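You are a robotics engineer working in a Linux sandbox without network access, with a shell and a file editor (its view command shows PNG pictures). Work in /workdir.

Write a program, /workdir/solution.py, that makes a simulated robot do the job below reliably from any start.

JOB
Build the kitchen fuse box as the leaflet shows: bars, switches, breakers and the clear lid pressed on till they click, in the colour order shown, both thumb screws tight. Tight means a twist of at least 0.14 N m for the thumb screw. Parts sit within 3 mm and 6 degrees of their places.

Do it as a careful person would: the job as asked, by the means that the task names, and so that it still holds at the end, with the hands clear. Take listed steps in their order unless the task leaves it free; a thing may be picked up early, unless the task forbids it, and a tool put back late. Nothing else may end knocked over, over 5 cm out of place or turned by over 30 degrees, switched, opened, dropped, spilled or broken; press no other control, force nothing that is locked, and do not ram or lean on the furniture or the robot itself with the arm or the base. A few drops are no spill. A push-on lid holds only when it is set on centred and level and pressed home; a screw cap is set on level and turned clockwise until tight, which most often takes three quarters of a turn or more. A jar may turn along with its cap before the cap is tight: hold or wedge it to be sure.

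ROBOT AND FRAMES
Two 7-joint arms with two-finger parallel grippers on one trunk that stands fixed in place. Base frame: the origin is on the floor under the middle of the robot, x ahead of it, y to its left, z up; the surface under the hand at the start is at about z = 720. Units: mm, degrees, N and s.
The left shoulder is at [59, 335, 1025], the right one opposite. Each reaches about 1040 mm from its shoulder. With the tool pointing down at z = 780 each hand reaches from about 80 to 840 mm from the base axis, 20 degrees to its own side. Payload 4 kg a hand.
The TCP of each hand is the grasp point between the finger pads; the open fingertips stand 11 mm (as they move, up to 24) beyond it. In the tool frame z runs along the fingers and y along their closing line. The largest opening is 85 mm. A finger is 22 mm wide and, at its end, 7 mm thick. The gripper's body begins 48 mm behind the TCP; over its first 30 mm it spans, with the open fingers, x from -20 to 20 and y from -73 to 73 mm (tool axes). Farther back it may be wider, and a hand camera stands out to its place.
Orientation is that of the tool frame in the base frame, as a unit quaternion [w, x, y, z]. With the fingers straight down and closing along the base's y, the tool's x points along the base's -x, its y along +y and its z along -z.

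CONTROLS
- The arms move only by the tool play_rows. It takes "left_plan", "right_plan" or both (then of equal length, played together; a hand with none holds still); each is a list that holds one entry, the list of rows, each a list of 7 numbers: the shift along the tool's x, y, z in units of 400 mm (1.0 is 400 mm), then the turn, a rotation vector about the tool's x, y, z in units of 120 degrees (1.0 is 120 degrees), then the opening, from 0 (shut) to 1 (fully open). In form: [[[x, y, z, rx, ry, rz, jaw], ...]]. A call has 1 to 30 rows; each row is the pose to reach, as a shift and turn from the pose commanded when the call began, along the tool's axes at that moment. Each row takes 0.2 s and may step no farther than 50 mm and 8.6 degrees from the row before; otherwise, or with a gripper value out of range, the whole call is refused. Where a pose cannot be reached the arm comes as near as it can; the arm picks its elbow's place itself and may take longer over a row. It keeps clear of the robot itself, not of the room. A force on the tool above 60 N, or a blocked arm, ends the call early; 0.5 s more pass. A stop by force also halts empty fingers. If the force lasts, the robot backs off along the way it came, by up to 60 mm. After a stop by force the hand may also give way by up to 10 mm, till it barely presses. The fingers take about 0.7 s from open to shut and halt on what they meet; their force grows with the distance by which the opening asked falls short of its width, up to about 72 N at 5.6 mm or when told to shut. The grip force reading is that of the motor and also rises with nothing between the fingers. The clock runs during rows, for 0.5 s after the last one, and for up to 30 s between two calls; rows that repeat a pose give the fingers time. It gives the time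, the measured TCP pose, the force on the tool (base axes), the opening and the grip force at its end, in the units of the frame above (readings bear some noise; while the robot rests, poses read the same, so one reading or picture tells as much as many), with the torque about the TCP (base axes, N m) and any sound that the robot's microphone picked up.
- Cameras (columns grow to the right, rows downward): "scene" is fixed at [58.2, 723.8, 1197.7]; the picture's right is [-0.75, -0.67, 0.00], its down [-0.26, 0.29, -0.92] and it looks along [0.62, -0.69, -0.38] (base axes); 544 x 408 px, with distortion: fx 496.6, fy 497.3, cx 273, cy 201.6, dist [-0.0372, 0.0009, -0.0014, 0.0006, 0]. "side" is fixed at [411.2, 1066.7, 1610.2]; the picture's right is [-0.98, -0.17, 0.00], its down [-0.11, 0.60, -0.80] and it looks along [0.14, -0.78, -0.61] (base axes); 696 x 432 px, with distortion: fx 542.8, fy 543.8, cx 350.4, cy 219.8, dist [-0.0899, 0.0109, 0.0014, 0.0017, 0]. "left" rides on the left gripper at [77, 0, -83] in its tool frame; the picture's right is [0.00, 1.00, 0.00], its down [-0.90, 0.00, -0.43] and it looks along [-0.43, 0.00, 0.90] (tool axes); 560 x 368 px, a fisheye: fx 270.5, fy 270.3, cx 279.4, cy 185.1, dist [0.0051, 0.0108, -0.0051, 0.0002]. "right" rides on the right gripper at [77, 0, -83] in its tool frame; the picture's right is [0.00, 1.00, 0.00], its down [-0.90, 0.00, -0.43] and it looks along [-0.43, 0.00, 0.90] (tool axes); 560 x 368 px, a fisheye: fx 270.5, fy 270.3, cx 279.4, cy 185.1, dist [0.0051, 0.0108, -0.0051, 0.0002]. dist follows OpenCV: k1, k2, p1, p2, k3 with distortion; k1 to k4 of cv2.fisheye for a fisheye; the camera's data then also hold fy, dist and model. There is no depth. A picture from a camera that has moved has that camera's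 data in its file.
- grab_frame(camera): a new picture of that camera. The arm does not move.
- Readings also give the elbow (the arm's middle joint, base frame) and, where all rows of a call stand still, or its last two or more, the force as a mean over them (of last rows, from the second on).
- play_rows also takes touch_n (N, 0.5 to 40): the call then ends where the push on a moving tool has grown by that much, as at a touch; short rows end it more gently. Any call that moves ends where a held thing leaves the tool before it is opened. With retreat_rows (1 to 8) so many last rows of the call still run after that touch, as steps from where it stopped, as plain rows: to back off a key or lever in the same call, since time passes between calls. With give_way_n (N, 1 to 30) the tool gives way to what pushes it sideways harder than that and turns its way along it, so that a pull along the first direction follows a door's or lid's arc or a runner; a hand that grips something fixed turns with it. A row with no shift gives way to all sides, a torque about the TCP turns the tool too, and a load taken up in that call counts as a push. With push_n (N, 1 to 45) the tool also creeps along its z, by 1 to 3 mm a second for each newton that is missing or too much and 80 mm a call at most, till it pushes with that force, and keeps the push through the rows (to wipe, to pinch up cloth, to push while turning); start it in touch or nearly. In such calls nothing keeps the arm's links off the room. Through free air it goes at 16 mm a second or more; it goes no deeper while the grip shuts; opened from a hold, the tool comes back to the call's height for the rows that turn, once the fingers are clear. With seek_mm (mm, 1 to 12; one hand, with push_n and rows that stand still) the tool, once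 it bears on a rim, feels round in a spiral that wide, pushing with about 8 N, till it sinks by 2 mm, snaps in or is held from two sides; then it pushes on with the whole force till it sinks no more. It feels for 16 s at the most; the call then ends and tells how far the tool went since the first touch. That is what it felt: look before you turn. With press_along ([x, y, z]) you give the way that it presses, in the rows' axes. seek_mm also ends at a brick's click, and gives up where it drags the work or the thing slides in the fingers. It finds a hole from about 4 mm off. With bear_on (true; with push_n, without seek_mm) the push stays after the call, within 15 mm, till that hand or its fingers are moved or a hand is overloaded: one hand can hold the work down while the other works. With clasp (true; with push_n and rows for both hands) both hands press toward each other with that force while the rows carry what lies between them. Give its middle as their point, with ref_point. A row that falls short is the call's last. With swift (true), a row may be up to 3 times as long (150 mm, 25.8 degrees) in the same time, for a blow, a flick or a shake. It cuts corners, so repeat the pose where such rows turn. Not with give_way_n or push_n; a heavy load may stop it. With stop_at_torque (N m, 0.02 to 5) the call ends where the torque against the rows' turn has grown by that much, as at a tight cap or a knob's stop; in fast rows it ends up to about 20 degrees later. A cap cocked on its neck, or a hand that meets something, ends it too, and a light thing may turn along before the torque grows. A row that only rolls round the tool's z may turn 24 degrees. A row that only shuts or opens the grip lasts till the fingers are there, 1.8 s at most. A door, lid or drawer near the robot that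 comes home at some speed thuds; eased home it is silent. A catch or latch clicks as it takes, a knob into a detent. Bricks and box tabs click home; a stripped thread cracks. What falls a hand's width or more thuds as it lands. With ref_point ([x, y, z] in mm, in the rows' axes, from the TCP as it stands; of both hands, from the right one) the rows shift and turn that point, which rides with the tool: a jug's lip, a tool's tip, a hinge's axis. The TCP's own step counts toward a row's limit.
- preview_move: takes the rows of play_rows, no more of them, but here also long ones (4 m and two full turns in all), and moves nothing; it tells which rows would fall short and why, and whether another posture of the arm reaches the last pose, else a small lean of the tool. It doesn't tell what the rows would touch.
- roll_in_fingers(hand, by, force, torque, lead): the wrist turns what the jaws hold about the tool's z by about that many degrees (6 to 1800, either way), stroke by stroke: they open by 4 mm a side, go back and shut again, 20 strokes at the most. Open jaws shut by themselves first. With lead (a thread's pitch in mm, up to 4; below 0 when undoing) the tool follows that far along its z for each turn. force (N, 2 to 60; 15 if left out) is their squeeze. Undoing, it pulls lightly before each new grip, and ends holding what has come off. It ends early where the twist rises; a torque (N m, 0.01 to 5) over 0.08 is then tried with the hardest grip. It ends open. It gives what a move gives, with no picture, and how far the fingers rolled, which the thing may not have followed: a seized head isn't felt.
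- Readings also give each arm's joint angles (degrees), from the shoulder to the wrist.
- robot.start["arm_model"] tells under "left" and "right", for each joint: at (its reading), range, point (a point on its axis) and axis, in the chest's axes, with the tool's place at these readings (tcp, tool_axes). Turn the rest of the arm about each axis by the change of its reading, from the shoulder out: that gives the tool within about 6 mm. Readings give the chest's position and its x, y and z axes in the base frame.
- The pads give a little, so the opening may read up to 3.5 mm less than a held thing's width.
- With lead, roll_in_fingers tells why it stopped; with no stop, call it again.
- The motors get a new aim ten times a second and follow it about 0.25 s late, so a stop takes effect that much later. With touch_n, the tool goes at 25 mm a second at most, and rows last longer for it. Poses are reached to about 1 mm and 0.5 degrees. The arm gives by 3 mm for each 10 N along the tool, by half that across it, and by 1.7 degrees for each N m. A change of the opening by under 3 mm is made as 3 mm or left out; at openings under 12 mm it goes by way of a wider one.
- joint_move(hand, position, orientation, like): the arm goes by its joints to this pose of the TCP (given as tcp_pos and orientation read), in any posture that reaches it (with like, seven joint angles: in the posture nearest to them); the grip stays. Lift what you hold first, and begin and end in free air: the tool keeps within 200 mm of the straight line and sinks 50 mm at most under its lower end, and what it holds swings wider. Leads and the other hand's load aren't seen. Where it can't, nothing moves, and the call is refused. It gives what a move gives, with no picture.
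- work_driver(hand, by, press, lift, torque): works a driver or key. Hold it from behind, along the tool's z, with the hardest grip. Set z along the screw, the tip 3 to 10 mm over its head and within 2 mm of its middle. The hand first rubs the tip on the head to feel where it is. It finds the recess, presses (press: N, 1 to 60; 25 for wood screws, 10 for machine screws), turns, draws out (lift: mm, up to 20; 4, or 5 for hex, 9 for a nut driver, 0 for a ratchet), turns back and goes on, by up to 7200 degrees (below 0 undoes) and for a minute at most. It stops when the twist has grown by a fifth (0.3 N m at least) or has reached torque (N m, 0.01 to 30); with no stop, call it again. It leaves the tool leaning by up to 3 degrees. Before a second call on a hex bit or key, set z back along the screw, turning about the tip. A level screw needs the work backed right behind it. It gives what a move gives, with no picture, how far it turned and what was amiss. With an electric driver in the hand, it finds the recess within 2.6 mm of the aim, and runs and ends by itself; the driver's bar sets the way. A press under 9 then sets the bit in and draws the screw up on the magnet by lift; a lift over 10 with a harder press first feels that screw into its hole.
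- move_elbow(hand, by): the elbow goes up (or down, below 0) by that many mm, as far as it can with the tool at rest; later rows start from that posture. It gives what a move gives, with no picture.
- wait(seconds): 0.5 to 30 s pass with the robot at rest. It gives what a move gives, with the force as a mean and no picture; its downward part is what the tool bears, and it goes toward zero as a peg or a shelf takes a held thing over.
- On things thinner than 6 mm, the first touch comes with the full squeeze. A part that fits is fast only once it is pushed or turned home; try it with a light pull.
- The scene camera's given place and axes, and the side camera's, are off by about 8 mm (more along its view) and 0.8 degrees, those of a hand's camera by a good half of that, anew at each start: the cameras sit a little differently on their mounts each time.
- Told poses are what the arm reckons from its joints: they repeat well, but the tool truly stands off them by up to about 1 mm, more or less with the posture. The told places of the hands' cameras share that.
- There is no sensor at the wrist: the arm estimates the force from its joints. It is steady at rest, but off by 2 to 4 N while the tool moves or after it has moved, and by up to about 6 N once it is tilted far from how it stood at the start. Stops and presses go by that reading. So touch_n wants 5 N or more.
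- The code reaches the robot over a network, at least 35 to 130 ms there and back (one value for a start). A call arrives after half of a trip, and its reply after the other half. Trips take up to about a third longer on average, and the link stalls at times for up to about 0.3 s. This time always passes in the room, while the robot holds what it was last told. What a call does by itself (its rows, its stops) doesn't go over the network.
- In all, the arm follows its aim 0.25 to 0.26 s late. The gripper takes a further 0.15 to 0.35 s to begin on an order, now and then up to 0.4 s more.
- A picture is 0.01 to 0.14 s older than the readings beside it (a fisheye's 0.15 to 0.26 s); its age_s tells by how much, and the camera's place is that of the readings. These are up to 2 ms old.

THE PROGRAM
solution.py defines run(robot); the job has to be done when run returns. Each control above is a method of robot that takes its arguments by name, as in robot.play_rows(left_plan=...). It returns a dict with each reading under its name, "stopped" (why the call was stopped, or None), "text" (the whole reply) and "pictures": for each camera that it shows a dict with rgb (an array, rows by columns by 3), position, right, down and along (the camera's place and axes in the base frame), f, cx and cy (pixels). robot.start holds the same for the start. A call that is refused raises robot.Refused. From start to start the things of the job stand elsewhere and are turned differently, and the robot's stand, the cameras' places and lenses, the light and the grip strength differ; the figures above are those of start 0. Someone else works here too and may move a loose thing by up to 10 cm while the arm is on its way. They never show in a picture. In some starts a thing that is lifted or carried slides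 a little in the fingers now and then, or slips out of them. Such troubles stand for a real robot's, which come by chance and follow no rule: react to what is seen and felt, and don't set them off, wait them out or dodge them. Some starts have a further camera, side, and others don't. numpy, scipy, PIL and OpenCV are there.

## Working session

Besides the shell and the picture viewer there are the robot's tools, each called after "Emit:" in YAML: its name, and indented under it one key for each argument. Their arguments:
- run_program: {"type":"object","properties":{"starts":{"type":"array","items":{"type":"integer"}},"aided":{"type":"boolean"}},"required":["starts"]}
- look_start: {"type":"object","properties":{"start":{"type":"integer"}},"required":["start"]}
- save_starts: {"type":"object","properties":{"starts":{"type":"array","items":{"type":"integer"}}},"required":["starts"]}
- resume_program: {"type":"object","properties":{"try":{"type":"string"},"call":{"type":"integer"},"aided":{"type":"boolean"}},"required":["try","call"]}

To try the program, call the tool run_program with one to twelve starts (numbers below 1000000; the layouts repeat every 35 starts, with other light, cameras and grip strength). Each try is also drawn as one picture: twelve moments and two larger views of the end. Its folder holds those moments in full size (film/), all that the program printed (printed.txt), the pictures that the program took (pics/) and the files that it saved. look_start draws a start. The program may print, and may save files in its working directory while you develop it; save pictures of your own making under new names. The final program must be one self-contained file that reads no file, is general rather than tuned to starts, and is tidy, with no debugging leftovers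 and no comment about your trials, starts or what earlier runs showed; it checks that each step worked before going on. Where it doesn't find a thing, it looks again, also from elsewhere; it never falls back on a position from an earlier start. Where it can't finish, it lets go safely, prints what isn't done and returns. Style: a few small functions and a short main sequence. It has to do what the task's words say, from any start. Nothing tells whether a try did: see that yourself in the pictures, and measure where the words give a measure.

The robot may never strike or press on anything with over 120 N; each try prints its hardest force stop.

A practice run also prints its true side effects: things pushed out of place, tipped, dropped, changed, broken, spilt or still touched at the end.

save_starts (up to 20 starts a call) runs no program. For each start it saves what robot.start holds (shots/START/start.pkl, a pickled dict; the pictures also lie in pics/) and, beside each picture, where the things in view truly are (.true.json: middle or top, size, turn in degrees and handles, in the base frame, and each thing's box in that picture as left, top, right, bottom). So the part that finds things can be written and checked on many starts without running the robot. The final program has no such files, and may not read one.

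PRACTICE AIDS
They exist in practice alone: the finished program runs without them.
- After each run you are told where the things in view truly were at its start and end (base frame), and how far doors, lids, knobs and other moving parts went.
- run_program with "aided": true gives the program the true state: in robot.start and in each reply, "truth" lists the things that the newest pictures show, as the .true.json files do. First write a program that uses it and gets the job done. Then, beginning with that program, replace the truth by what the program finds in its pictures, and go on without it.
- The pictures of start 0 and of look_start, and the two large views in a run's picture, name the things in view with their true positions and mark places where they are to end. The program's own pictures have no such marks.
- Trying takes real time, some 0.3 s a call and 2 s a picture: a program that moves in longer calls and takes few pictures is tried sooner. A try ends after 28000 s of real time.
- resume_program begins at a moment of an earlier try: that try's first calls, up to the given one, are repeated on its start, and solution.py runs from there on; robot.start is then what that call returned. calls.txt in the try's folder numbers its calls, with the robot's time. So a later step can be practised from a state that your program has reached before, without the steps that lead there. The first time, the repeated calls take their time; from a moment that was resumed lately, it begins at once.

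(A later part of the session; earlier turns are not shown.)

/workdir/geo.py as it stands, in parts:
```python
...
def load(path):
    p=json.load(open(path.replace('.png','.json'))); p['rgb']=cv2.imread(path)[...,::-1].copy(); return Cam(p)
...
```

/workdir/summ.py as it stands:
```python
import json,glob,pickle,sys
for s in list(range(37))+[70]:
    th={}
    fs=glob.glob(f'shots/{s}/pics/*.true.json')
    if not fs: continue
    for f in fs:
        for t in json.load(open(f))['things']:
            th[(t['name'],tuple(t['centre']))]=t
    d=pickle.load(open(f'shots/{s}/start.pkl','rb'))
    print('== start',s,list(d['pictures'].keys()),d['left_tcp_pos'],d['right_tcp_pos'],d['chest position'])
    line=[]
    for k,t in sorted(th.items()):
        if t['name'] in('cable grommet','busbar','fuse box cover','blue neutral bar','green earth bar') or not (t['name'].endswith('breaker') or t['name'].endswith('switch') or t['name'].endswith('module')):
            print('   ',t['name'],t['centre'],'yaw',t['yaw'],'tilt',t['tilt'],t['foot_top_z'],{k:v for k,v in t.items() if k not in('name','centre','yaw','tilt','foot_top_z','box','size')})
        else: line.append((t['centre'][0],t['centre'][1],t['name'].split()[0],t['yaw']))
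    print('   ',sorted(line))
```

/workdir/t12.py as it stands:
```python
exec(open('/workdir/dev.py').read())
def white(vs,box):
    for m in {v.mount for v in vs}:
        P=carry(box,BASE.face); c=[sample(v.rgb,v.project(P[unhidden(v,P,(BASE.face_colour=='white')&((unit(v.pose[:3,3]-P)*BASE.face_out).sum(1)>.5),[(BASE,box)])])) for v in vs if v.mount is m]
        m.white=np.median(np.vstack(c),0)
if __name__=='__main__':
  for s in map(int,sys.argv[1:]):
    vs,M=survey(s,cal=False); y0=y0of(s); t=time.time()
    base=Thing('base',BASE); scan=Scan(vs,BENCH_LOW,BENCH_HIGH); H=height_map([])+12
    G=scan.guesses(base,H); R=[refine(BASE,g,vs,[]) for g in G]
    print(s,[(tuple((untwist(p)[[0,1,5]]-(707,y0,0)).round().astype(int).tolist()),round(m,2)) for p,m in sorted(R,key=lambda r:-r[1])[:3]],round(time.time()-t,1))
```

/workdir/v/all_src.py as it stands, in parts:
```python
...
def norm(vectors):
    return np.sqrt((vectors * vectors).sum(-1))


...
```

```bash
cd /workdir; export OMP_NUM_THREADS=1; (python3 t13.py 0 1 2 3 4 5 6 7 9 10 11 12 13 14 15 16 17 > v/d1.txt 2>&1 &) ; (python3 t13.py 18 19 20 21 22 23 24 25 26 27 28 29 30 31 32 33 34 > v/d2.txt 2>&1 &) ; sleep 5; python3 summ.py | head -60; cat runs/016*/printed.txt | head -80
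```

```text
== start 0 ['scene', 'right', 'left', 'side'] [499.4, 215.0, 1059.4] [513.4, -293.0, 1038.3] [0.0, 0.0, 1024.9]
    blue neutral bar [516.0, -193.0, 737.0] yaw 44.0 tilt 76 [720.0, 754.0] {}
    busbar [592.0, 30.0, 743.0] yaw -90.0 tilt 0 [732.0, 754.0] {}
    cable grommet [535.0, 81.0, 746.0] yaw 8.0 tilt 0 [732.0, 761.0] {}
    cable grommet [540.0, -18.0, 746.0] yaw -90.0 tilt 0 [732.0, 761.0] {}
    cable grommet [570.0, 158.0, 746.0] yaw -134.0 tilt 0 [732.0, 761.0] {}
    fuse box cover [707.0, 293.0, 749.0] yaw -90.0 tilt 0 [732.0, 766.0] {}
    green earth bar [827.0, -308.0, 727.0] yaw 100.0 tilt 90 [720.0, 734.0] {}
    [(653.0, -365.0, 'orange', -90.0), (653.0, -300.0, 'earth', -90.0), (653.0, -235.0, 'black', -90.0), (653.0, -165.0, 'blue', -90.0), (755.0, -365.0, 'purple', -90.0), (755.0, -320.0, 'blank', -90.0), (755.0, -275.0, 'black', -90.0), (755.0, -230.0, 'green', -90.0), (755.0, -175.0, 'main', -90.0)]
== start 1 ['scene', 'right', 'left', 'side'] [530.8, 334.2, 992.5] [518.8, -160.5, 1022.1] [0.1, 0.2, 1024.8]
    blue neutral bar [503.0, -131.0, 734.0] yaw 86.0 tilt 0 [720.0, 748.0] {}
    busbar [592.0, 130.0, 743.0] yaw -90.0 tilt 0 [732.0, 754.0] {}
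    cable grommet [524.0, 231.0, 746.0] yaw -123.0 tilt 0 [732.0, 761.0] {}
    cable grommet [540.0, 82.0, 746.0] yaw -90.0 tilt 0 [732.0, 761.0] {}
    cable grommet [540.0, 146.0, 746.0] yaw -90.0 tilt 0 [732.0, 761.0] {}
    fuse box cover [707.0, 393.0, 749.0] yaw -90.0 tilt 0 [732.0, 766.0] {}
    green earth bar [519.0, -199.0, 738.0] yaw -170.0 tilt 94 [719.0, 757.0] {}
    [(653.0, -265.0, 'orange', -90.0), (653.0, -200.0, 'earth', -90.0), (653.0, -135.0, 'black', -90.0), (653.0, -65.0, 'blue', -90.0), (755.0, -265.0, 'purple', -90.0), (755.0, -220.0, 'blank', -90.0), (755.0, -175.0, 'black', -90.0), (755.0, -130.0, 'green', -90.0), (755.0, -75.0, 'main', -90.0)]
== start 2 ['scene', 'right', 'left', 'side'] [504.9, 200.4, 1051.7] [513.3, -305.7, 993.0] [-0.1, -0.3, 1024.8]
    blue neutral bar [575.0, -251.0, 739.0] yaw -169.0 tilt 90 [732.0, 746.0] {}
    busbar [592.0, -20.0, 743.0] yaw -90.0 tilt 0 [732.0, 754.0] {}
    cable grommet [505.0, 118.0, 725.0] yaw -79.0 tilt 90 [720.0, 730.0] {}
    cable grommet [540.0, -68.0, 746.0] yaw -90.0 tilt 0 [732.0, 761.0] {}
    cable grommet [540.0, -4.0, 746.0] yaw -90.0 tilt 0 [732.0, 761.0] {}
    fuse box cover [707.0, 243.0, 749.0] yaw -90.0 tilt 0 [732.0, 766.0] {}
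    green earth bar [554.0, -340.0, 739.0] yaw 93.0 tilt 90 [732.0, 746.0] {}
    [(536.0, -450.0, 'blank', -103.0), (653.0, -415.0, 'orange', -90.0), (653.0, -350.0, 'earth', -90.0), (653.0, -285.0, 'black', -90.0), (653.0, -215.0, 'blue', -90.0), (755.0, -415.0, 'purple', -90.0), (755.0, -325.0, 'black', -90.0), (755.0, -280.0, 'green', -90.0), (755.0, -225.0, 'main', -90.0)]
== start 3 ['scene', 'right', 'left', 'side'] [516.5, 170.3, 992.9] [486.5, -242.5, 1014.1] [-0.1, -0.2, 1024.7]
    blue neutral bar [541.0, -257.0, 739.0] yaw 27.0 tilt 90 [732.0, 746.0] {}
    busbar [592.0, -20.0, 743.0] yaw -90.0 tilt 0 [732.0, 754.0] {}
    cable grommet [493.0, 65.0, 725.0] yaw 45.0 tilt 90 [720.0, 730.0] {}
    cable grommet [540.0, -68.0, 746.0] yaw -90.0 tilt 0 [732.0, 761.0] {}
    cable grommet [540.0, -4.0, 746.0] yaw -90.0 tilt 0 [732.0, 761.0] {}
    fuse box cover [707.0, 243.0, 749.0] yaw -90.0 tilt 0 [732.0, 766.0] {}
    green earth bar [539.0, -345.0, 739.0] yaw -2.0 tilt 90 [732.0, 746.0] {}
    [(506.0, -423.0, 'blank', -180.0), (642.0, -361.0, 'earth', -74.0), (653.0, -415.0, 'orange', -90.0), (653.0, -285.0, 'black', -90.0), (653.0, -215.0, 'blue', -90.0), (755.0, -415.0, 'purple', -90.0), (755.0, -325.0, 'black', -90.0), (755.0, -280.0, 'green', -90.0), (755.0, -225.0, 'main', -90.0)]
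== start 4 ['scene', 'right', 'left', 'side'] [510.0, 187.9, 974.2] [536.4, -325.0, 985.0] [-0.1, 0.2, 1024.9]
    blue neutral bar [525.0, -169.0, 739.0] yaw -118.0 tilt 90 [732.0, 746.0] {}
    busbar [592.0, 30.0, 743.0] yaw -90.0 tilt 0 [732.0, 754.0] {}
    cable grommet [540.0, -18.0, 746.0] yaw -90.0 tilt 0 [732.0, 761.0] {}
    cable grommet [540.0, 46.0, 746.0] yaw -90.0 tilt 0 [732.0, 761.0] {}
    cable grommet [556.0, 142.0, 746.0] yaw -33.0 tilt 0 [732.0, 761.0] {}
    fuse box cover [707.0, 293.0, 749.0] yaw -90.0 tilt 0 [732.0, 766.0] {}
    green earth bar [532.0, -318.0, 739.0] yaw -102.0 tilt 90 [732.0, 746.0] {}
    [(523.0, -398.0, 'earth', -109.0), (653.0, -365.0, 'orange', -90.0), (653.0, -235.0, 'black', -90.0), (653.0, -165.0, 'blue', -90.0), (755.0, -365.0, 'purple', -90.0), (755.0, -320.0, 'blank', -90.0), (755.0, -275.0, 'black', -90.0), (755.0, -230.0, 'green', -90.0), (755.0, -175.0, 'main', -90.0)]
== start 5 ['scene', 'right', 'left', 'side'] [540.0, 63.3, 1080.5] [464.6, -282.3, 1077.5] [0.0, 0.1, 1024.7]
    blue neutral bar [557.0, -315.0, 746.0] yaw -90.0 tilt 0 [732.0, 760.0] {}
    busbar [592.0, -70.0, 743.0] yaw -90.0 tilt 0 [732.0, 754.0] {}
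    cable grommet [525.0, -9.0, 746.0] yaw 103.0 tilt 0 [732.0, 761.0] {}
    cable grommet [540.0, -54.0, 746.0] yaw -90.0 tilt 0 [732.0, 761.0] {}
    cable grommet [580.0, 39.0, 746.0] yaw -166.0 tilt 0 [732.0, 761.0] {}
    fuse box cover [707.0, 193.0, 749.0] yaw -90.0 tilt 0 [732.0, 766.0] {}
    green earth bar [530.0, -503.0, 739.0] yaw 111.0 tilt 90 [732.0, 746.0] {}
    [(653.0, -465.0, 'orange', -90.0), (653.0, -400.0, 'earth', -90.0), (653.0, -335.0, 'black', -90.0), (653.0, -265.0, 'blue', -90.0), (755.0, -465.0, 'purple', -90.0), (755.0, -420.0, 'blank', -90.0), (755.0, -375.0, 'black', -90.0), (755.0, -330.0, 'green', -90.0), (755.0, -275.0, 'main', -90.0)]
== start 6 ['scene', 'right', 'left', 'side'] [501.0, 210.5, 1039.6] [494.5, -225.9, 1001.8] [-0.1, -0.1, 1024.9]
    blue neutral bar [557.0, -136.0, 739.0] yaw 111.0 tilt 90 [732.0, 746.0] {}
    busbar [592.0, 80.0, 743.0] yaw -90.0 tilt 0 [732.0, 754.0] {}
    cable grommet [540.0, 32.0, 746.0] yaw -90.0 tilt 0 [732.0, 761.0] {}
    cable grommet [540.0, 96.0, 746.0] yaw -90.0 tilt 0 [732.0, 761.0] {}
    cable grommet [540.0, 160.0, 746.0] yaw -90.0 tilt 0 [732.0, 761.0] {}
[8 t420] stroke0 [769.2 224.  819.6] F [0.4 0.4 0. ] M [0.12 0.02 0.21] w 20.2  0.0 [0.016, -0.173]
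[12 t430] stroke1 [769.1 223.3 819.8] F [ 3.6 -3.3  0.5] M [ 0.09 -0.12  0.19] w 19.4  0.1 [-0.096, -0.094]
[16 t440] stroke2 [768.8 223.8 819.6] F [-0.3 -0.2  0.5] M [0.29 0.   0.21] w 20.2  0.1 [0.036, -0.138]
[20 t449] stroke3 [768.8 224.  819.5] F [-1.7  1.7  0.1] M [ 0.11 -0.31  0.17] w 20.2  0.0 [-0.013, 0.019]
[24 t459] stroke4 [768.8 222.9 819.1] F [2.2 0.  1.6] M [ 0.25 -0.03  0.22] w 19.4  0.1 [0.002, -0.136]
[28 t468] stroke5 [769.3 224.2 819.2] F [-1.8  1.6  1.3] M [ 0.21 -0.19  0.27] w 20.2  0.0 [0.039, -0.11]
[32 t477] stroke6 [768.8 223.6 820.2] F [0.5 1.7 2.6] M [ 0.   -0.2   0.11] w 20.2  0.0 [-0.071, -0.0]
[36 t486] stroke7 [769.  223.3 819.5] F [2.1 0.6 0.7] M [-0.15 -0.14  0.19] w 19.4  0.1 [0.008, -0.121]
[40 t496] stroke8 [769.  222.8 820.3] F [-0.7 -0.8  3.3] M [-0.02 -0.21  0.15] w 20.2  0.0 [-0.075, -0.034]
[45 t505] upright [771.4 214.2 818.8] F [-0.7 -0.1  1.6] M [ 0.02 -0.05 -0.05] w 29.9  [-0.07  0.03 -0.57  0.14 -0.6   0.09]
[47 t513] roll0.14 [772.7 213.8 819.1] F [-2.2 -0.9  2.1] M [ 0.1  -0.43  0.03] w 29.2 fingers rolled: 90.0 | strokes: 2
[48 t528] roll0.2 [772.5 214.2 819.3] F [-2.3  0.2  1.5] M [-0.03 -0.28  0.1 ] w 29.9 fingers rolled: 90.0 | strokes: 2
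[49 t543] roll0.3 [772.5 214.1 819. ] F [-1.1  0.6  0.9] M [-0.05 -0.01 -0.05] w 28.8 fingers rolled: 90.0 | strokes: 2
[50 t567] roll0.45 [772.5 214.8 819.6] F [-0.8 -0.6  1.6] M [-0.01 -0.12  0.01] w 29.2 fingers rolled: 65.0 | strokes: 2 | stopped: the twist at the wrist rose to the torque asked for
[51 t580] roll0.6 [772.3 214.7 819.7] F [-0.7 -0.7  1.6] M [ 0.03 -0.19  0.02] w 29.2 fingers rolled: 1.0 | strokes: 2 | stopped: the twist at the wrist rose to the torque asked for
[52 t597] roll0.8 [774.1 214.5 819.8] F [-1.2 -0.1  1. ] M [-0.07 -0.12  0.02] w 29.2 fingers rolled: 90.0 | strokes: 2
[53 t621] roll1.0 [772.6 213.7 820.2] F [-0.6 -0.6  0.9] M [ 0.14 -0.06  0.05] w 29.2 fingers rolled: 90.0 | strokes: 2
[54 t636] roll1.3 [771.6 213.9 820.7] F [-2.4 -0.3  1.8] M [ 0.19 -0.35 -0.07] w 29.2 fingers rolled: 90.0 | strokes: 2Traceback (most recent call last):
  File "/workdir/summ.py", line 16, in <module>
    print('   ',sorted(line))
    ~~~~~^^^^^^^^^^^^^^^^^^^^
BrokenPipeError: [Errno 32] Broken pipe
```

View /workdir/start0/pics/000_scene.png

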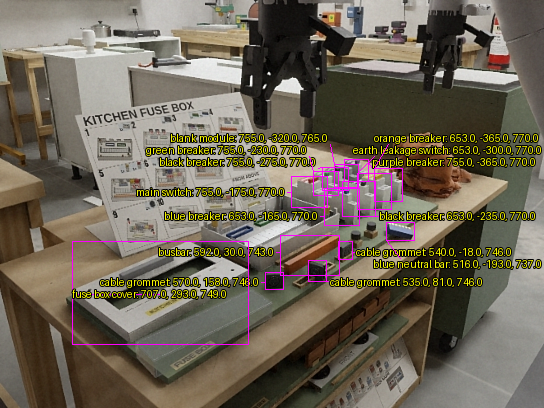

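```bash
cd /workdir; cat e3.py; cat runs/014*/printed.txt | cut -c1-260 | head -120; ls runs | tail -12
```

```text
def experiment(robot):
    robot.start.setdefault('pictures',{})
    st=pickle.load(open('/workdir/shots/1/start.pkl','rb')); now=dict(robot.start)
    for k in ('arm_model','chest position','chest axes'): now[k]=st[k]
    r=robot.wait(seconds=.5); now.update({k:v for k,v in r.items() if k!='pictures'}); now['pictures']={k:robot.grab_frame(camera=k)['pictures'][k] for k in('left','right')}; robot.start=now
    L,R=Arm(robot,'left'),Arm(robot,'right'); y0=110; a=L
    L.mount.error=twist([-0.17,0.08,-4.28,0.11,-0.11,0.37]); box=shift(707,110,732); c=(COVER,box@shift(0,0,40))
    way=-17; G=lambda yaw,lean=30:turn(Z,yaw)@at((3,0,22.2),ori(0,lean))@shift(0,0,-24.3)
    seat=shift(64,105,40+18.8-17+2.3)
    held=pick(a,SCREW,shift(553,y0-85,733),G(-10),36); seat=seat@turn(Z,way+55+10); a.swing(shift(0,0,70)@box@seat@inv(held))
    held,b=servo(a,SCREW,held,box,seat,22,[c])
    a.move(b@seat@inv(held),step=3,touch_n=6); say(a,'touch',where(a,held,b,seat)); a.move(still=2); a.look()
    a.move(still=8,push_n=5,press_along=(a.pose[:3,:3].T@-Z).tolist()); say(a,'push',where(a,held,b,seat))
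    base=a.pose@held; base=shift(base[:3,3]); print(base[:3,3]); z=0
    mz=lambda:round(float(a.torque@a.pose[:3,2]),3)
    tight=0
    for k in range(26):
        P=lambda ang:shift(0,0,z-.8*ang/360)@base@G(way+55-ang)
        a.move(P(16),still=0); m0=mz()
        ok=a.move(*[P(x) for x in np.linspace(16,110,13)[1:]],stop_at_torque=.2); 
        ang=-untwist(a.pose@inv(P(0)))[5]; say(a,f'stroke{k}',m0,mz(),round(ang)); z-=.8*ang/360
        if not ok:
            tight+=1; a.move(still=2); say(a,' rest',mz())
            if tight>=2 and k>15: break
        a.move(jaw=30,still=1)
        if k%6==5: a.look()
        back=np.linspace(ang,0,int(ang/7.5)+2)[1:]; a.move(*[shift(0,0,z)@base@G(way+55-x) for x in back]); a.move(jaw=17.5)
    a.move(jaw=32,still=1); a.move(shift(0,0,30)@a.pose,still=2); a.look()
    T=base@at((0,0,41+z),ori(way,0)); a.move(shift(0,0,25)@T,T,step=10,still=2); say(a,'upright',apart(a.pose,T)); a.look()
    for tq in (.14,.2,.3,.45,.7,1.0):
        a.note(robot.roll_in_fingers(hand='left',by=90,force=40,torque=tq,lead=.8)); say(a,f'roll{tq}')
        if 'crack' in a.text: break
    a.move(jaw=36,still=1); a.move(shift(0,0,60)@a.pose,still=2); a.look()
  refit [552.1   24.62 732.92  -0.     0.02   0.07] 0.61
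[10 t142] shut [543.5  26.2 776.1] F [-1.1 -0.4 -1.7] M [-0.08 -0.19  0.13] w 19.4 
  inhand vs grasp [-0.56  0.09  1.24 -0.06 -0.37 -0.03] 0.51
  servo: dheld [-0.34  0.02  0.35 -0.02 -0.18 -0.01] 0.51 dbox [ 0.09  0.   -0.02  0.    0.    0.  ] 0.65 part-seat [-1.01 -0.05 22.32 -0.3   0.34  0.1 ] tool noise [0. 0. 0.]
  servo: dheld [-0.24 -0.08  0.44  0.01 -0.19 -0.  ] 0.58 dbox [-0.01  0.    0.   -0.   -0.   -0.  ] 0.63 part-seat [ 0.48  0.26 20.95 -0.08  0.11  0.11] tool noise [0. 0. 0.]
[19 t153] touch [764.3 209.4 834.8] F [-1.7 -0.8  1.4] M [ 0.09 -0.09 -0.01] w 19.4 stopped in row 6 (left hand): the force on the tool changed by as much as was asked;  lies on the row's line, as far along as th [ 0.05 -0.27 13.25  0.03  0.15  0.02]
[22 t156] push [764.4 209.1 834.5] F [-2.5 -0.7  5.2] M [ 0.12 -0.05  0.02] w 19.4  [ 0.25 -0.64 12.97 -0.07 -0.    0.09]
[771.33 214.36 789.05]
[24 t161] stroke0 [768.5 224.  831.5] F [-1.4 -1.  -0.1] M [-0.06 -0.18  0.16] w 19.4  0.013 -0.06 110
[28 t170] stroke1 [762.1 215.4 831.8] F [-2.1 -1.3  0. ] M [ 0.05 -0.15  0.11] w 17.3 stopped in row 5 (left hand): the torque grew by the amount asked; the commanded pose is now the measured one 0.119 -0.061 45
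[29 t171]  rest [762.2 215.3 831.9] F [-2.3 -1.1 -0.6] M [ 0.07 -0.14  0.13] w 17.3  -0.069
[33 t179] stroke2 [769.1 224.5 831.2] F [-2.3  1.   2.6] M [-0.03 -0.11  0.13] w 17.6  0.026 -0.066 110
[37 t186] stroke3 [762.3 215.6 831.6] F [-1.6 -0.7 -0.8] M [ 0.1  -0.28  0.16] w 17.6 stopped in row 5 (left hand): the torque grew by the amount asked; the commanded pose is now the measured one -0.026 -0.067 47
[38 t187]  rest [762.3 215.5 831.7] F [-1.7 -0.6 -1.2] M [ 0.08 -0.28  0.16] w 17.6  -0.078
[42 t193] stroke4 [761.3 214.9 831.2] F [-2.8 -1.3 -0.3] M [ 0.27 -0.27  0.14] w 17.6 stopped in row 5 (left hand): the torque grew by the amount asked; the commanded pose is now the measured one 0.112 0.018 40
[43 t194]  rest [761.4 214.7 831.3] F [-2.5 -1.2 -0.9] M [ 0.28 -0.29  0.14] w 17.6  0.023
[47 t202] stroke5 [768.6 223.8 832. ] F [-0.9  1.9  2.8] M [ 0.11 -0.18  0.17] w 17.6  0.039 -0.046 110
[52 t211] stroke6 [769.5 223.9 831.4] F [-1.1  1.1  3. ] M [ 0.03 -0.23  0.24] w 18.0  -0.026 -0.094 110
[56 t219] stroke7 [763.7 219.5 831.4] F [-2.  -0.4  0.6] M [ 0.16 -0.31  0.21] w 18.0 stopped in row 8 (left hand): the torque grew by the amount asked; the commanded pose is now the measured one 0.087 -0.035 69
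[57 t220]  rest [763.7 219.6 831.4] F [-2.2 -0.5  0.3] M [ 0.17 -0.3   0.22] w 18.0  -0.042
[61 t230] stroke8 [768.5 224.3 831.8] F [-1.1  2.2  2.1] M [-0.05 -0.27  0.24] w 18.0  0.075 -0.088 110
[65 t237] stroke9 [762.1 215.8 830.6] F [-2.1 -1.9  0.4] M [ 0.2  -0.2   0.18] w 18.0 stopped in row 5 (left hand): the torque grew by the amount asked; the commanded pose is now the measured one 0.041 -0.044 46
[66 t238]  rest [762.2 215.7 830.6] F [-2.2 -1.6  0.5] M [ 0.2  -0.17  0.18] w 18.0  -0.046
[70 t246] stroke10 [769.3 224.4 831.3] F [-0.1  1.1  2.6] M [ 0.07 -0.2   0.19] w 18.0  -0.067 -0.057 110
[74 t256] stroke11 [768.9 224.5 831.2] F [0.6 1.3 1.9] M [ 0.14 -0.01  0.14] w 18.0  0.05 -0.094 110
[79 t264] stroke12 [761.2 215.2 829.9] F [-2.2 -0.7  1.2] M [ 0.29 -0.16  0.31] w 18.0 stopped in row 4 (left hand): the torque grew by the amount asked; the commanded pose is now the measured one 0.029 -0.119 43
[80 t265]  rest [761.2 215.2 829.9] F [-2.9 -1.   0.4] M [ 0.27 -0.15  0.29] w 18.0  -0.112
[84 t272] stroke13 [763.2 215.7 835.1] F [-1.9  0.3 -0.1] M [-0.09 -0.29  0.04] w 18.0 stopped in row 10 (left hand): the held thing left the tool; the commanded pose is now the measured one 0.097 0.033 82
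[85 t273]  rest [763.8 217.  834.7] F [-1.4 -0.3 -0.6] M [-0.02 -0.25  0.03] w 18.0  0.053
[89 t280] stroke14 [762.1 214.4 830.4] F [-2.5 -1.6 -0.2] M [ 0.24 -0.16  0.14] w 18.4 stopped in row 4 (left hand): the torque grew by the amount asked; the commanded pose is now the measured one 0.17 0.0 38
[90 t281]  rest [762.1 214.4 830.4] F [-2.6 -1.8 -0.5] M [ 0.23 -0.17  0.13] w 18.4  0.004
[94 t286] stroke15 [762.6 211.5 830.6] F [-1.4 -1.2  2.3] M [ 0.12 -0.04  0.07] w 18.0 stopped in row 1 (left hand): the held thing left the tool; the commanded pose is now the measured one -0.03 -0.009 20
[95 t287]  rest [762.6 211.5 830.6] F [-1.1 -0.9  1.7] M [ 0.12 -0.03  0.09] w 18.0  -0.025
[99 t295] stroke16 [766.9 221.2 834.4] F [-0.2 -1.1  2.2] M [0.2  0.15 0.1 ] w 17.3 stopped in row 12 (left hand): the held thing left the tool; the commanded pose is now the measured one -0.01 -0.128 110
[100 t296]  rest [767.7 222.2 833.5] F [-0.1 -1.2  1.3] M [0.25 0.04 0.18] w 17.3  -0.136
[104 t302] upright [771.5 214.1 826.6] F [-0.9 -2.   1. ] M [ 0.35 -0.1   0.02] w 32.0  [ 0.16 -0.31 -0.59 -0.13 -0.1   0.09]
[106 t309] roll0.14 [772.  214.5 827. ] F [-2.  -1.1  0.4] M [ 0.15 -0.27 -0.09] w 29.2 fingers rolled: 90.0 | strokes: 2
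[107 t324] roll0.2 [772.1 213.9 827. ] F [ 0.  -0.4  2.2] M [0.   0.   0.03] w 29.9 fingers rolled: 90.0 | strokes: 2
[108 t339] roll0.3 [772.4 213.9 827.2] F [-2.3 -2.1  0.4] M [ 0.25 -0.35 -0.07] w 28.8 fingers rolled: 90.0 | strokes: 2
[109 t362] roll0.45 [772.4 213.6 827. ] F [-0.6 -1.2  1.9] M [ 0.16 -0.01  0.01] w 29.2 fingers rolled: 90.0 | strokes: 2
[110 t376] roll0.7 [772.1 213.6 826.9] F [-0.6 -0.3  1.1] M [ 0.05 -0.1  -0.07] w 29.9 fingers rolled: 90.0 | strokes: 2
[111 t398] roll1.0 [772.6 213.7 826.3] F [-2.  -1.3  0.8] M [ 0.15 -0.32 -0.07] w 29.2 fingers rolled: 90.0 | strokes: 2
009_start31
009_start32
009_start33
009_start34
010_start0
011_start0
012_start0
013_start1
013_start2
014_start1
015_start1
016_start1
```

```bash
cd /workdir; cat > t20.py <<'E'
import pickle,glob,numpy as np
np.set_printoptions(precision=0,suppress=True,linewidth=200)
for f in sorted(glob.glob('runs/01[1-6]*/log.pkl')):
    L=pickle.load(open(f,'rb')); last=None
    for n,name,kw,r,p in L:
        if name=='joint_move' and last:
            h=kw['hand']; d=np.array(r[h+'_joint angles'])-last[h+'_joint angles']
            print(f[5:8],n,'dt %.1f'%(r['t']-last['t']),'max %.0f'%np.abs(d).max(),d,'dp %.0f'%np.linalg.norm(np.array(r[h+'_tcp_pos'])-last[h+'_tcp_pos']),'off like',np.abs(np.array(r[h+'_joint angles'])-kw['like']).max().round())
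        if 'left_joint angles' in r: last=r
st=pickle.load(open('shots/1/start.pkl','rb')); print(st['arm_model']['left']['range'],st['arm_model']['right']['range'])
E
python3 t20.py | awk 'NR<=45 || /\[\[/'; cat e2.py; cat v/d1.txt v/d2.txt
```

```text
012 2 dt 4.4 max 73 [ 44.  38.  60. -66. -27.  10. -73.] dp 318 off like 2.0
012 13 dt 1.3 max 13 [ 9. -6. -0. 13.  0. -7. -9.] dp 111 off like 2.0
012 36 dt 2.6 max 41 [-20. -19.  -2.  41.   2. -22.  18.] dp 233 off like 2.0
012 44 dt 3.6 max 65 [ 23.  30.   1. -65.  -1.  35. -21.] dp 277 off like 5.0
012 59 dt 4.8 max 93 [-22. -58.   6.  93.  -3. -34. -65.] dp 395 off like 2.0
012 61 dt 7.7 max 128 [  41.   17.   13.   20. -127. -128.  -71.] dp 313 off like 1.0
012 72 dt 2.9 max 43 [-15.  15.   4. -33. -16.   3.  43.] dp 248 off like 3.0
013 4 dt 4.6 max 75 [ 2. -2. -3.  9. 10. -4. 75.] dp 55 off like 1.0
013 7 dt 4.8 max 81 [  3.   6.   3. -22. -19.  25.  81.] dp 22 off like 1.0
013 10 dt 7.0 max 113 [ 28.  -8.  60.  23. 113. -91.  -3.] dp 59 off like 1.0
013 13 dt 8.3 max 148 [ -19.    1.  -33.   36. -136.  -12. -148.] dp 55 off like 2.0
013 16 dt 5.8 max 98 [-14. -31.   2. -22.  -2.  98.  19.] dp 267 off like 0.0
013 17 dt 8.1 max 145 [  36.   20.   37.  -18.  -18.  -33. -145.] dp 321 off like 1.0
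013 20 dt 5.0 max 84 [ -3.  -4.   1.  12.  -4.  -8. -84.] dp 55 off like 1.0
013 23 dt 3.6 max 56 [  8.  12.  21. -30. -17.  36. -56.] dp 22 off like 1.0
013 26 dt 7.1 max 125 [ -14.   -9.  -49.   30. -125. -115.   24.] dp 60 off like 2.0
013 29 dt 8.1 max 143 [ 11.  -6.  27.  42. 143.  11. 137.] dp 56 off like 1.0
013 32 dt 5.0 max 84 [-33. -36.   4.  -4.   1.  84. -20.] dp 440 off like 3.0
013 33 dt 9.4 max 101 [-13.  63.  -4. -90. -12.  41. 101.] dp 333 off like 3.0
013 43 dt 2.0 max 25 [ 23.   2.  -1. -12.   1.   4. -25.] dp 288 off like 3.0
013 59 dt 5.4 max 107 [ -9. -67.   6. 107.  11. -47. -75.] dp 383 off like 3.0
013 60 dt 2.7 max 46 [ 32.  41.  -5. -46.   2.  15. -17.] dp 389 off like 2.0
013 70 dt 1.9 max 24 [ -6.  12.   0. -24.  -0.  13.   6.] dp 94 off like 0.0
013 98 dt 3.8 max 69 [-28. -50.   2.  69.   0. -28.  29.] dp 399 off like 2.0
013 99 dt 6.5 max 114 [-18.  32.  -3. -24. -16.   8. 114.] dp 179 off like 0.0
013 109 dt 2.9 max 46 [ 28.  17.   0. -46.   0.  21. -34.] dp 322 off like 0.0
013 4 dt 3.9 max 61 [-11.   0. -27.   9.  35.  -2.  61.] dp 55 off like 1.0
013 7 dt 4.9 max 76 [  3.   8.   2. -25. -13.  28.  76.] dp 22 off like 1.0
013 10 dt 7.1 max 120 [  20.  -10.   54.   27.  120. -105.  -16.] dp 60 off like 1.0
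013 13 dt 8.0 max 141 [ -16.   -3.  -31.   39. -141.    3. -140.] dp 56 off like 2.0
013 16 dt 5.3 max 90 [-25. -34.   3. -11.  -2.  90.  19.] dp 371 off like 1.0
013 17 dt 7.2 max 130 [  71.    9.   84.   -7.  -59.  -36. -130.] dp 313 off like 2.0
013 20 dt 4.7 max 77 [ -2.  -2.   3.   9.  -9.  -4. -77.] dp 55 off like 1.0
013 23 dt 4.7 max 79 [ -3.   7.  -3. -23.  16.  26. -79.] dp 22 off like 1.0
013 26 dt 6.7 max 115 [ -25.   -5.  -58.   21. -115.  -97.    8.] dp 59 off like 1.0
013 29 dt 8.1 max 146 [ 16.  -3.  32.  39. 137.  -5. 146.] dp 56 off like 1.0
013 32 dt 5.6 max 95 [-26. -32.   1. -18.   2.  95. -20.] dp 326 off like 1.0
013 33 dt 9.0 max 95 [ 18.  27. -34.   6. -95. -95.  65.] dp 298 off like 3.0
013 43 dt 3.4 max 50 [ -9.  17.   6. -42. -24.   2.  50.] dp 250 off like 1.0
013 68 dt 2.8 max 41 [ 37. -20.  27.  38.   3.  11. -41.] dp 275 off like 3.0
013 78 dt 2.8 max 40 [-30.  20. -24. -40.  -3. -13.  36.] dp 251 off like 2.0
013 103 dt 7.6 max 118 [ 16.  -9.  32.   2. 118. 116. -58.] dp 206 off like 0.0
013 113 dt 1.8 max 22 [ -2.  10.  -0. -22.  -0.  12.   3.] dp 70 off like 2.0
013 131 dt 3.8 max 66 [-25. -53.   6.  66.  -3. -23. -61.] dp 407 off like 3.0
013 132 dt 5.3 max 88 [ -1.  58.  -4. -83. -13.  35.  88.] dp 339 off like 1.0
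[[-175.0, 175.0], [-126.0, 126.0], [-175.0, 175.0], [2.0, 145.0], [-175.0, 175.0], [-117.0, 117.0], [-175.0, 175.0]] [[-175.0, 175.0], [-126.0, 126.0], [-175.0, 175.0], [2.0, 145.0], [-175.0, 175.0], [-117.0, 117.0], [-175.0, 175.0]]
def experiment(robot):
    L,R=Arm(robot,'left'),Arm(robot,'right'); y0=thing(robot.start,'busbar')[0]['centre'][1]-20
    print('y0',y0,os.getcwd(),os.path.exists('/workdir/NOTES.md'))
    box=calibrate([L,R],y0); done=[]
    park=lambda a:a.swing(at((450,330*(1 if a.side=='left' else -1),1000),ori(0,10)))
    if y0==-40:
        a=L if y0>0 else R
        for k,yy in ((-1,-28),(0,36)):
            done.append(install(a,GROMMET,shift(540,y0+yy,732),at((0,0,19),ori(0,35))@shift(0,0,-23.6),48,box,shift(83.5,55*k,11),34,done,name='cable grommet',seek=3*(k==0),forces=(8,) if k else (10,),off=(1.2*(k==0),0,0)))
            T=box@at((83.5,55*k,40),ori(0,35))@shift(11,0,-24.2)
            a.move(shift(0,0,40)@T,jaw=0,still=3); a.move(shift(0,0,-2)@T,step=4,touch_n=6); say(a,'ptouch',apart(a.pose,T))
            for f in (10,20,30):
                a.move(still=12,push_n=f,press_along=(a.pose[:3,:3].T@-Z).tolist()); say(a,f'press{f}',apart(a.pose,T))
                if 'click' in a.text: break
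            release(a,GROMMET,inv(a.pose)@box@shift(83.5,55*k,11),box,shift(83.5,55*k,11),48,done[:-1],'cable grommet')
        done.append(install(a,BUSBAR,shift(582,y0+20,732),at((0,0,30),ori(-90 if a is L else 90)),30,box,shift(-53,27.9,3),14,done,name='busbar'))
        park(a)
        for name,col,ways,p,y,off,seek in (('main switch','red',2,(755,y0-185),-83.7,(0,0,0),0),('earth leakage switch','yellow',2,(653,y0-310),-46.5,(1.5,1,0),3),('purple breaker','purple',1,(755,y0-375),-18.6,(0,0,0),0)):
            done.append(install(R,module_shape(col,ways),shift(*p,732),at((0,3.5,53),ori(90,15,90))@shift(0,0,-21),62,box,shift(0,y,5.9),10 if not done[3:] else 68,done,name=name,off=off,seek=seek,forces=(30,45) if seek else (10,20,30,45)))
    else:
        c=install(L,COVER,shift(707,y0+283,732),at((46.5,0,23),ori(-90,15,-90))@shift(0,0,-23),30,box,shift(0,0,40),22,name='fuse box cover',forces=(10,25))
        park(L)
        seat=shift(-64,-105,40+18.8-17)
        held=pick(R,SCREW,shift(553,y0-85,733),at((0,0,44),ori(20)),36); R.swing(shift(0,0,70)@box@seat@inv(held))
        held,b=servo(R,SCREW,held,box,seat,24,[c])
        R.move(b@seat@inv(held),step=3,touch_n=6); say(R,'touch',where(R,held,b,seat)); R.move(still=2); R.look()
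        R.move(still=10,push_n=8,seek_mm=3); say(R,'seek',where(R,held,b,seat)); R.move(still=2); R.look()
        for k in range(10):
            R.note(robot.roll_in_fingers(hand='right',by=360,force=25,torque=.2,lead=1.0)); say(R,'roll',where(R,held,b,seat)); R.look()
            if 'twist' in R.text or 'tight' in R.text: break
        R.move(jaw=36,still=1); R.move(shift(0,0,80)@R.pose,still=2); R.look(); park(R)
        install(L,LID,shift(565,y0+285,732),at((0,0,36),ori(-90,15,-90)),66,box,shift(0,0,58.8),18,[c],name='lid',look=False)
0 59s grommet:d3 tilt9/0 m0.57 | green bar:d3 tilt61/90 m0.43 | thu(-154, -144, 15) t2 m0.54 | thu(-153, -86, 15) t6 m0.50 | cle(-158, 318, 15) t1 m0.55 | lea(219, 45, 119) t30 m0.65 | clo(-77, -505, 50) t0 m0.00
1 50s thu(-123, -151, 10) t90 m0.62 | thu(-155, -85, 16) t2 m0.47 | cle(-139, 284, 18) t3 m0.59 | lea(226, 61, 120) t30 m0.72 | clo(-107, -529, 51) t0 m0.00
2 33s thu(-108, -121, 10) t93 m0.56 | thu(-154, -145, 16) t1 m0.49 | cle(-140, 283, 18) t3 m0.58 | lea(232, 65, 120) t30 m0.51 | clo(-75, -552, 51) t0 m0.00
3 36s thu(-155, -119, 10) t92 m0.61 | thu(129, -70, -2) t93 m0.45 | cle(-140, 283, 17) t1 m0.57 | lea(261, -102, 116) t30 m0.40 | clo(-77, -520, 50) t0 m0.00
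18 42s gre(-26, -429, -7) t95 m0.51 | thu(-157, -114, 10) t92 m0.61 | thu(113, -81, -2) t91 m0.47 | cle(-139, 283, 19) t3 m0.58 | lea(266, 54, 121) t29 m0.56 | clo(-77, -527, 51) t0 m0.00
19 76s blue bar:d1 tilt87/90 m0.39 | green bar:d1 tilt86/90 m0.37 | thu(-117, -113, 10) t92 m0.52 | thu(-154, -144, 15) t4 m0.48 | cle(-140, 283, 15) t1 m0.61 | lea(251, -103, 119) t30 m0.66 | clo(-83, -529, 50) t0 m0.00
20 38s thu(116, 63, -3) t91 m0.47 | thu(-155, -146, 15) t5 m0.47 | cle(-140, 282, 17) t3 m0.56 | lea(254, 117, 121) t30 m0.44 | clo(-89, -547, 50) t0 m0.00
```

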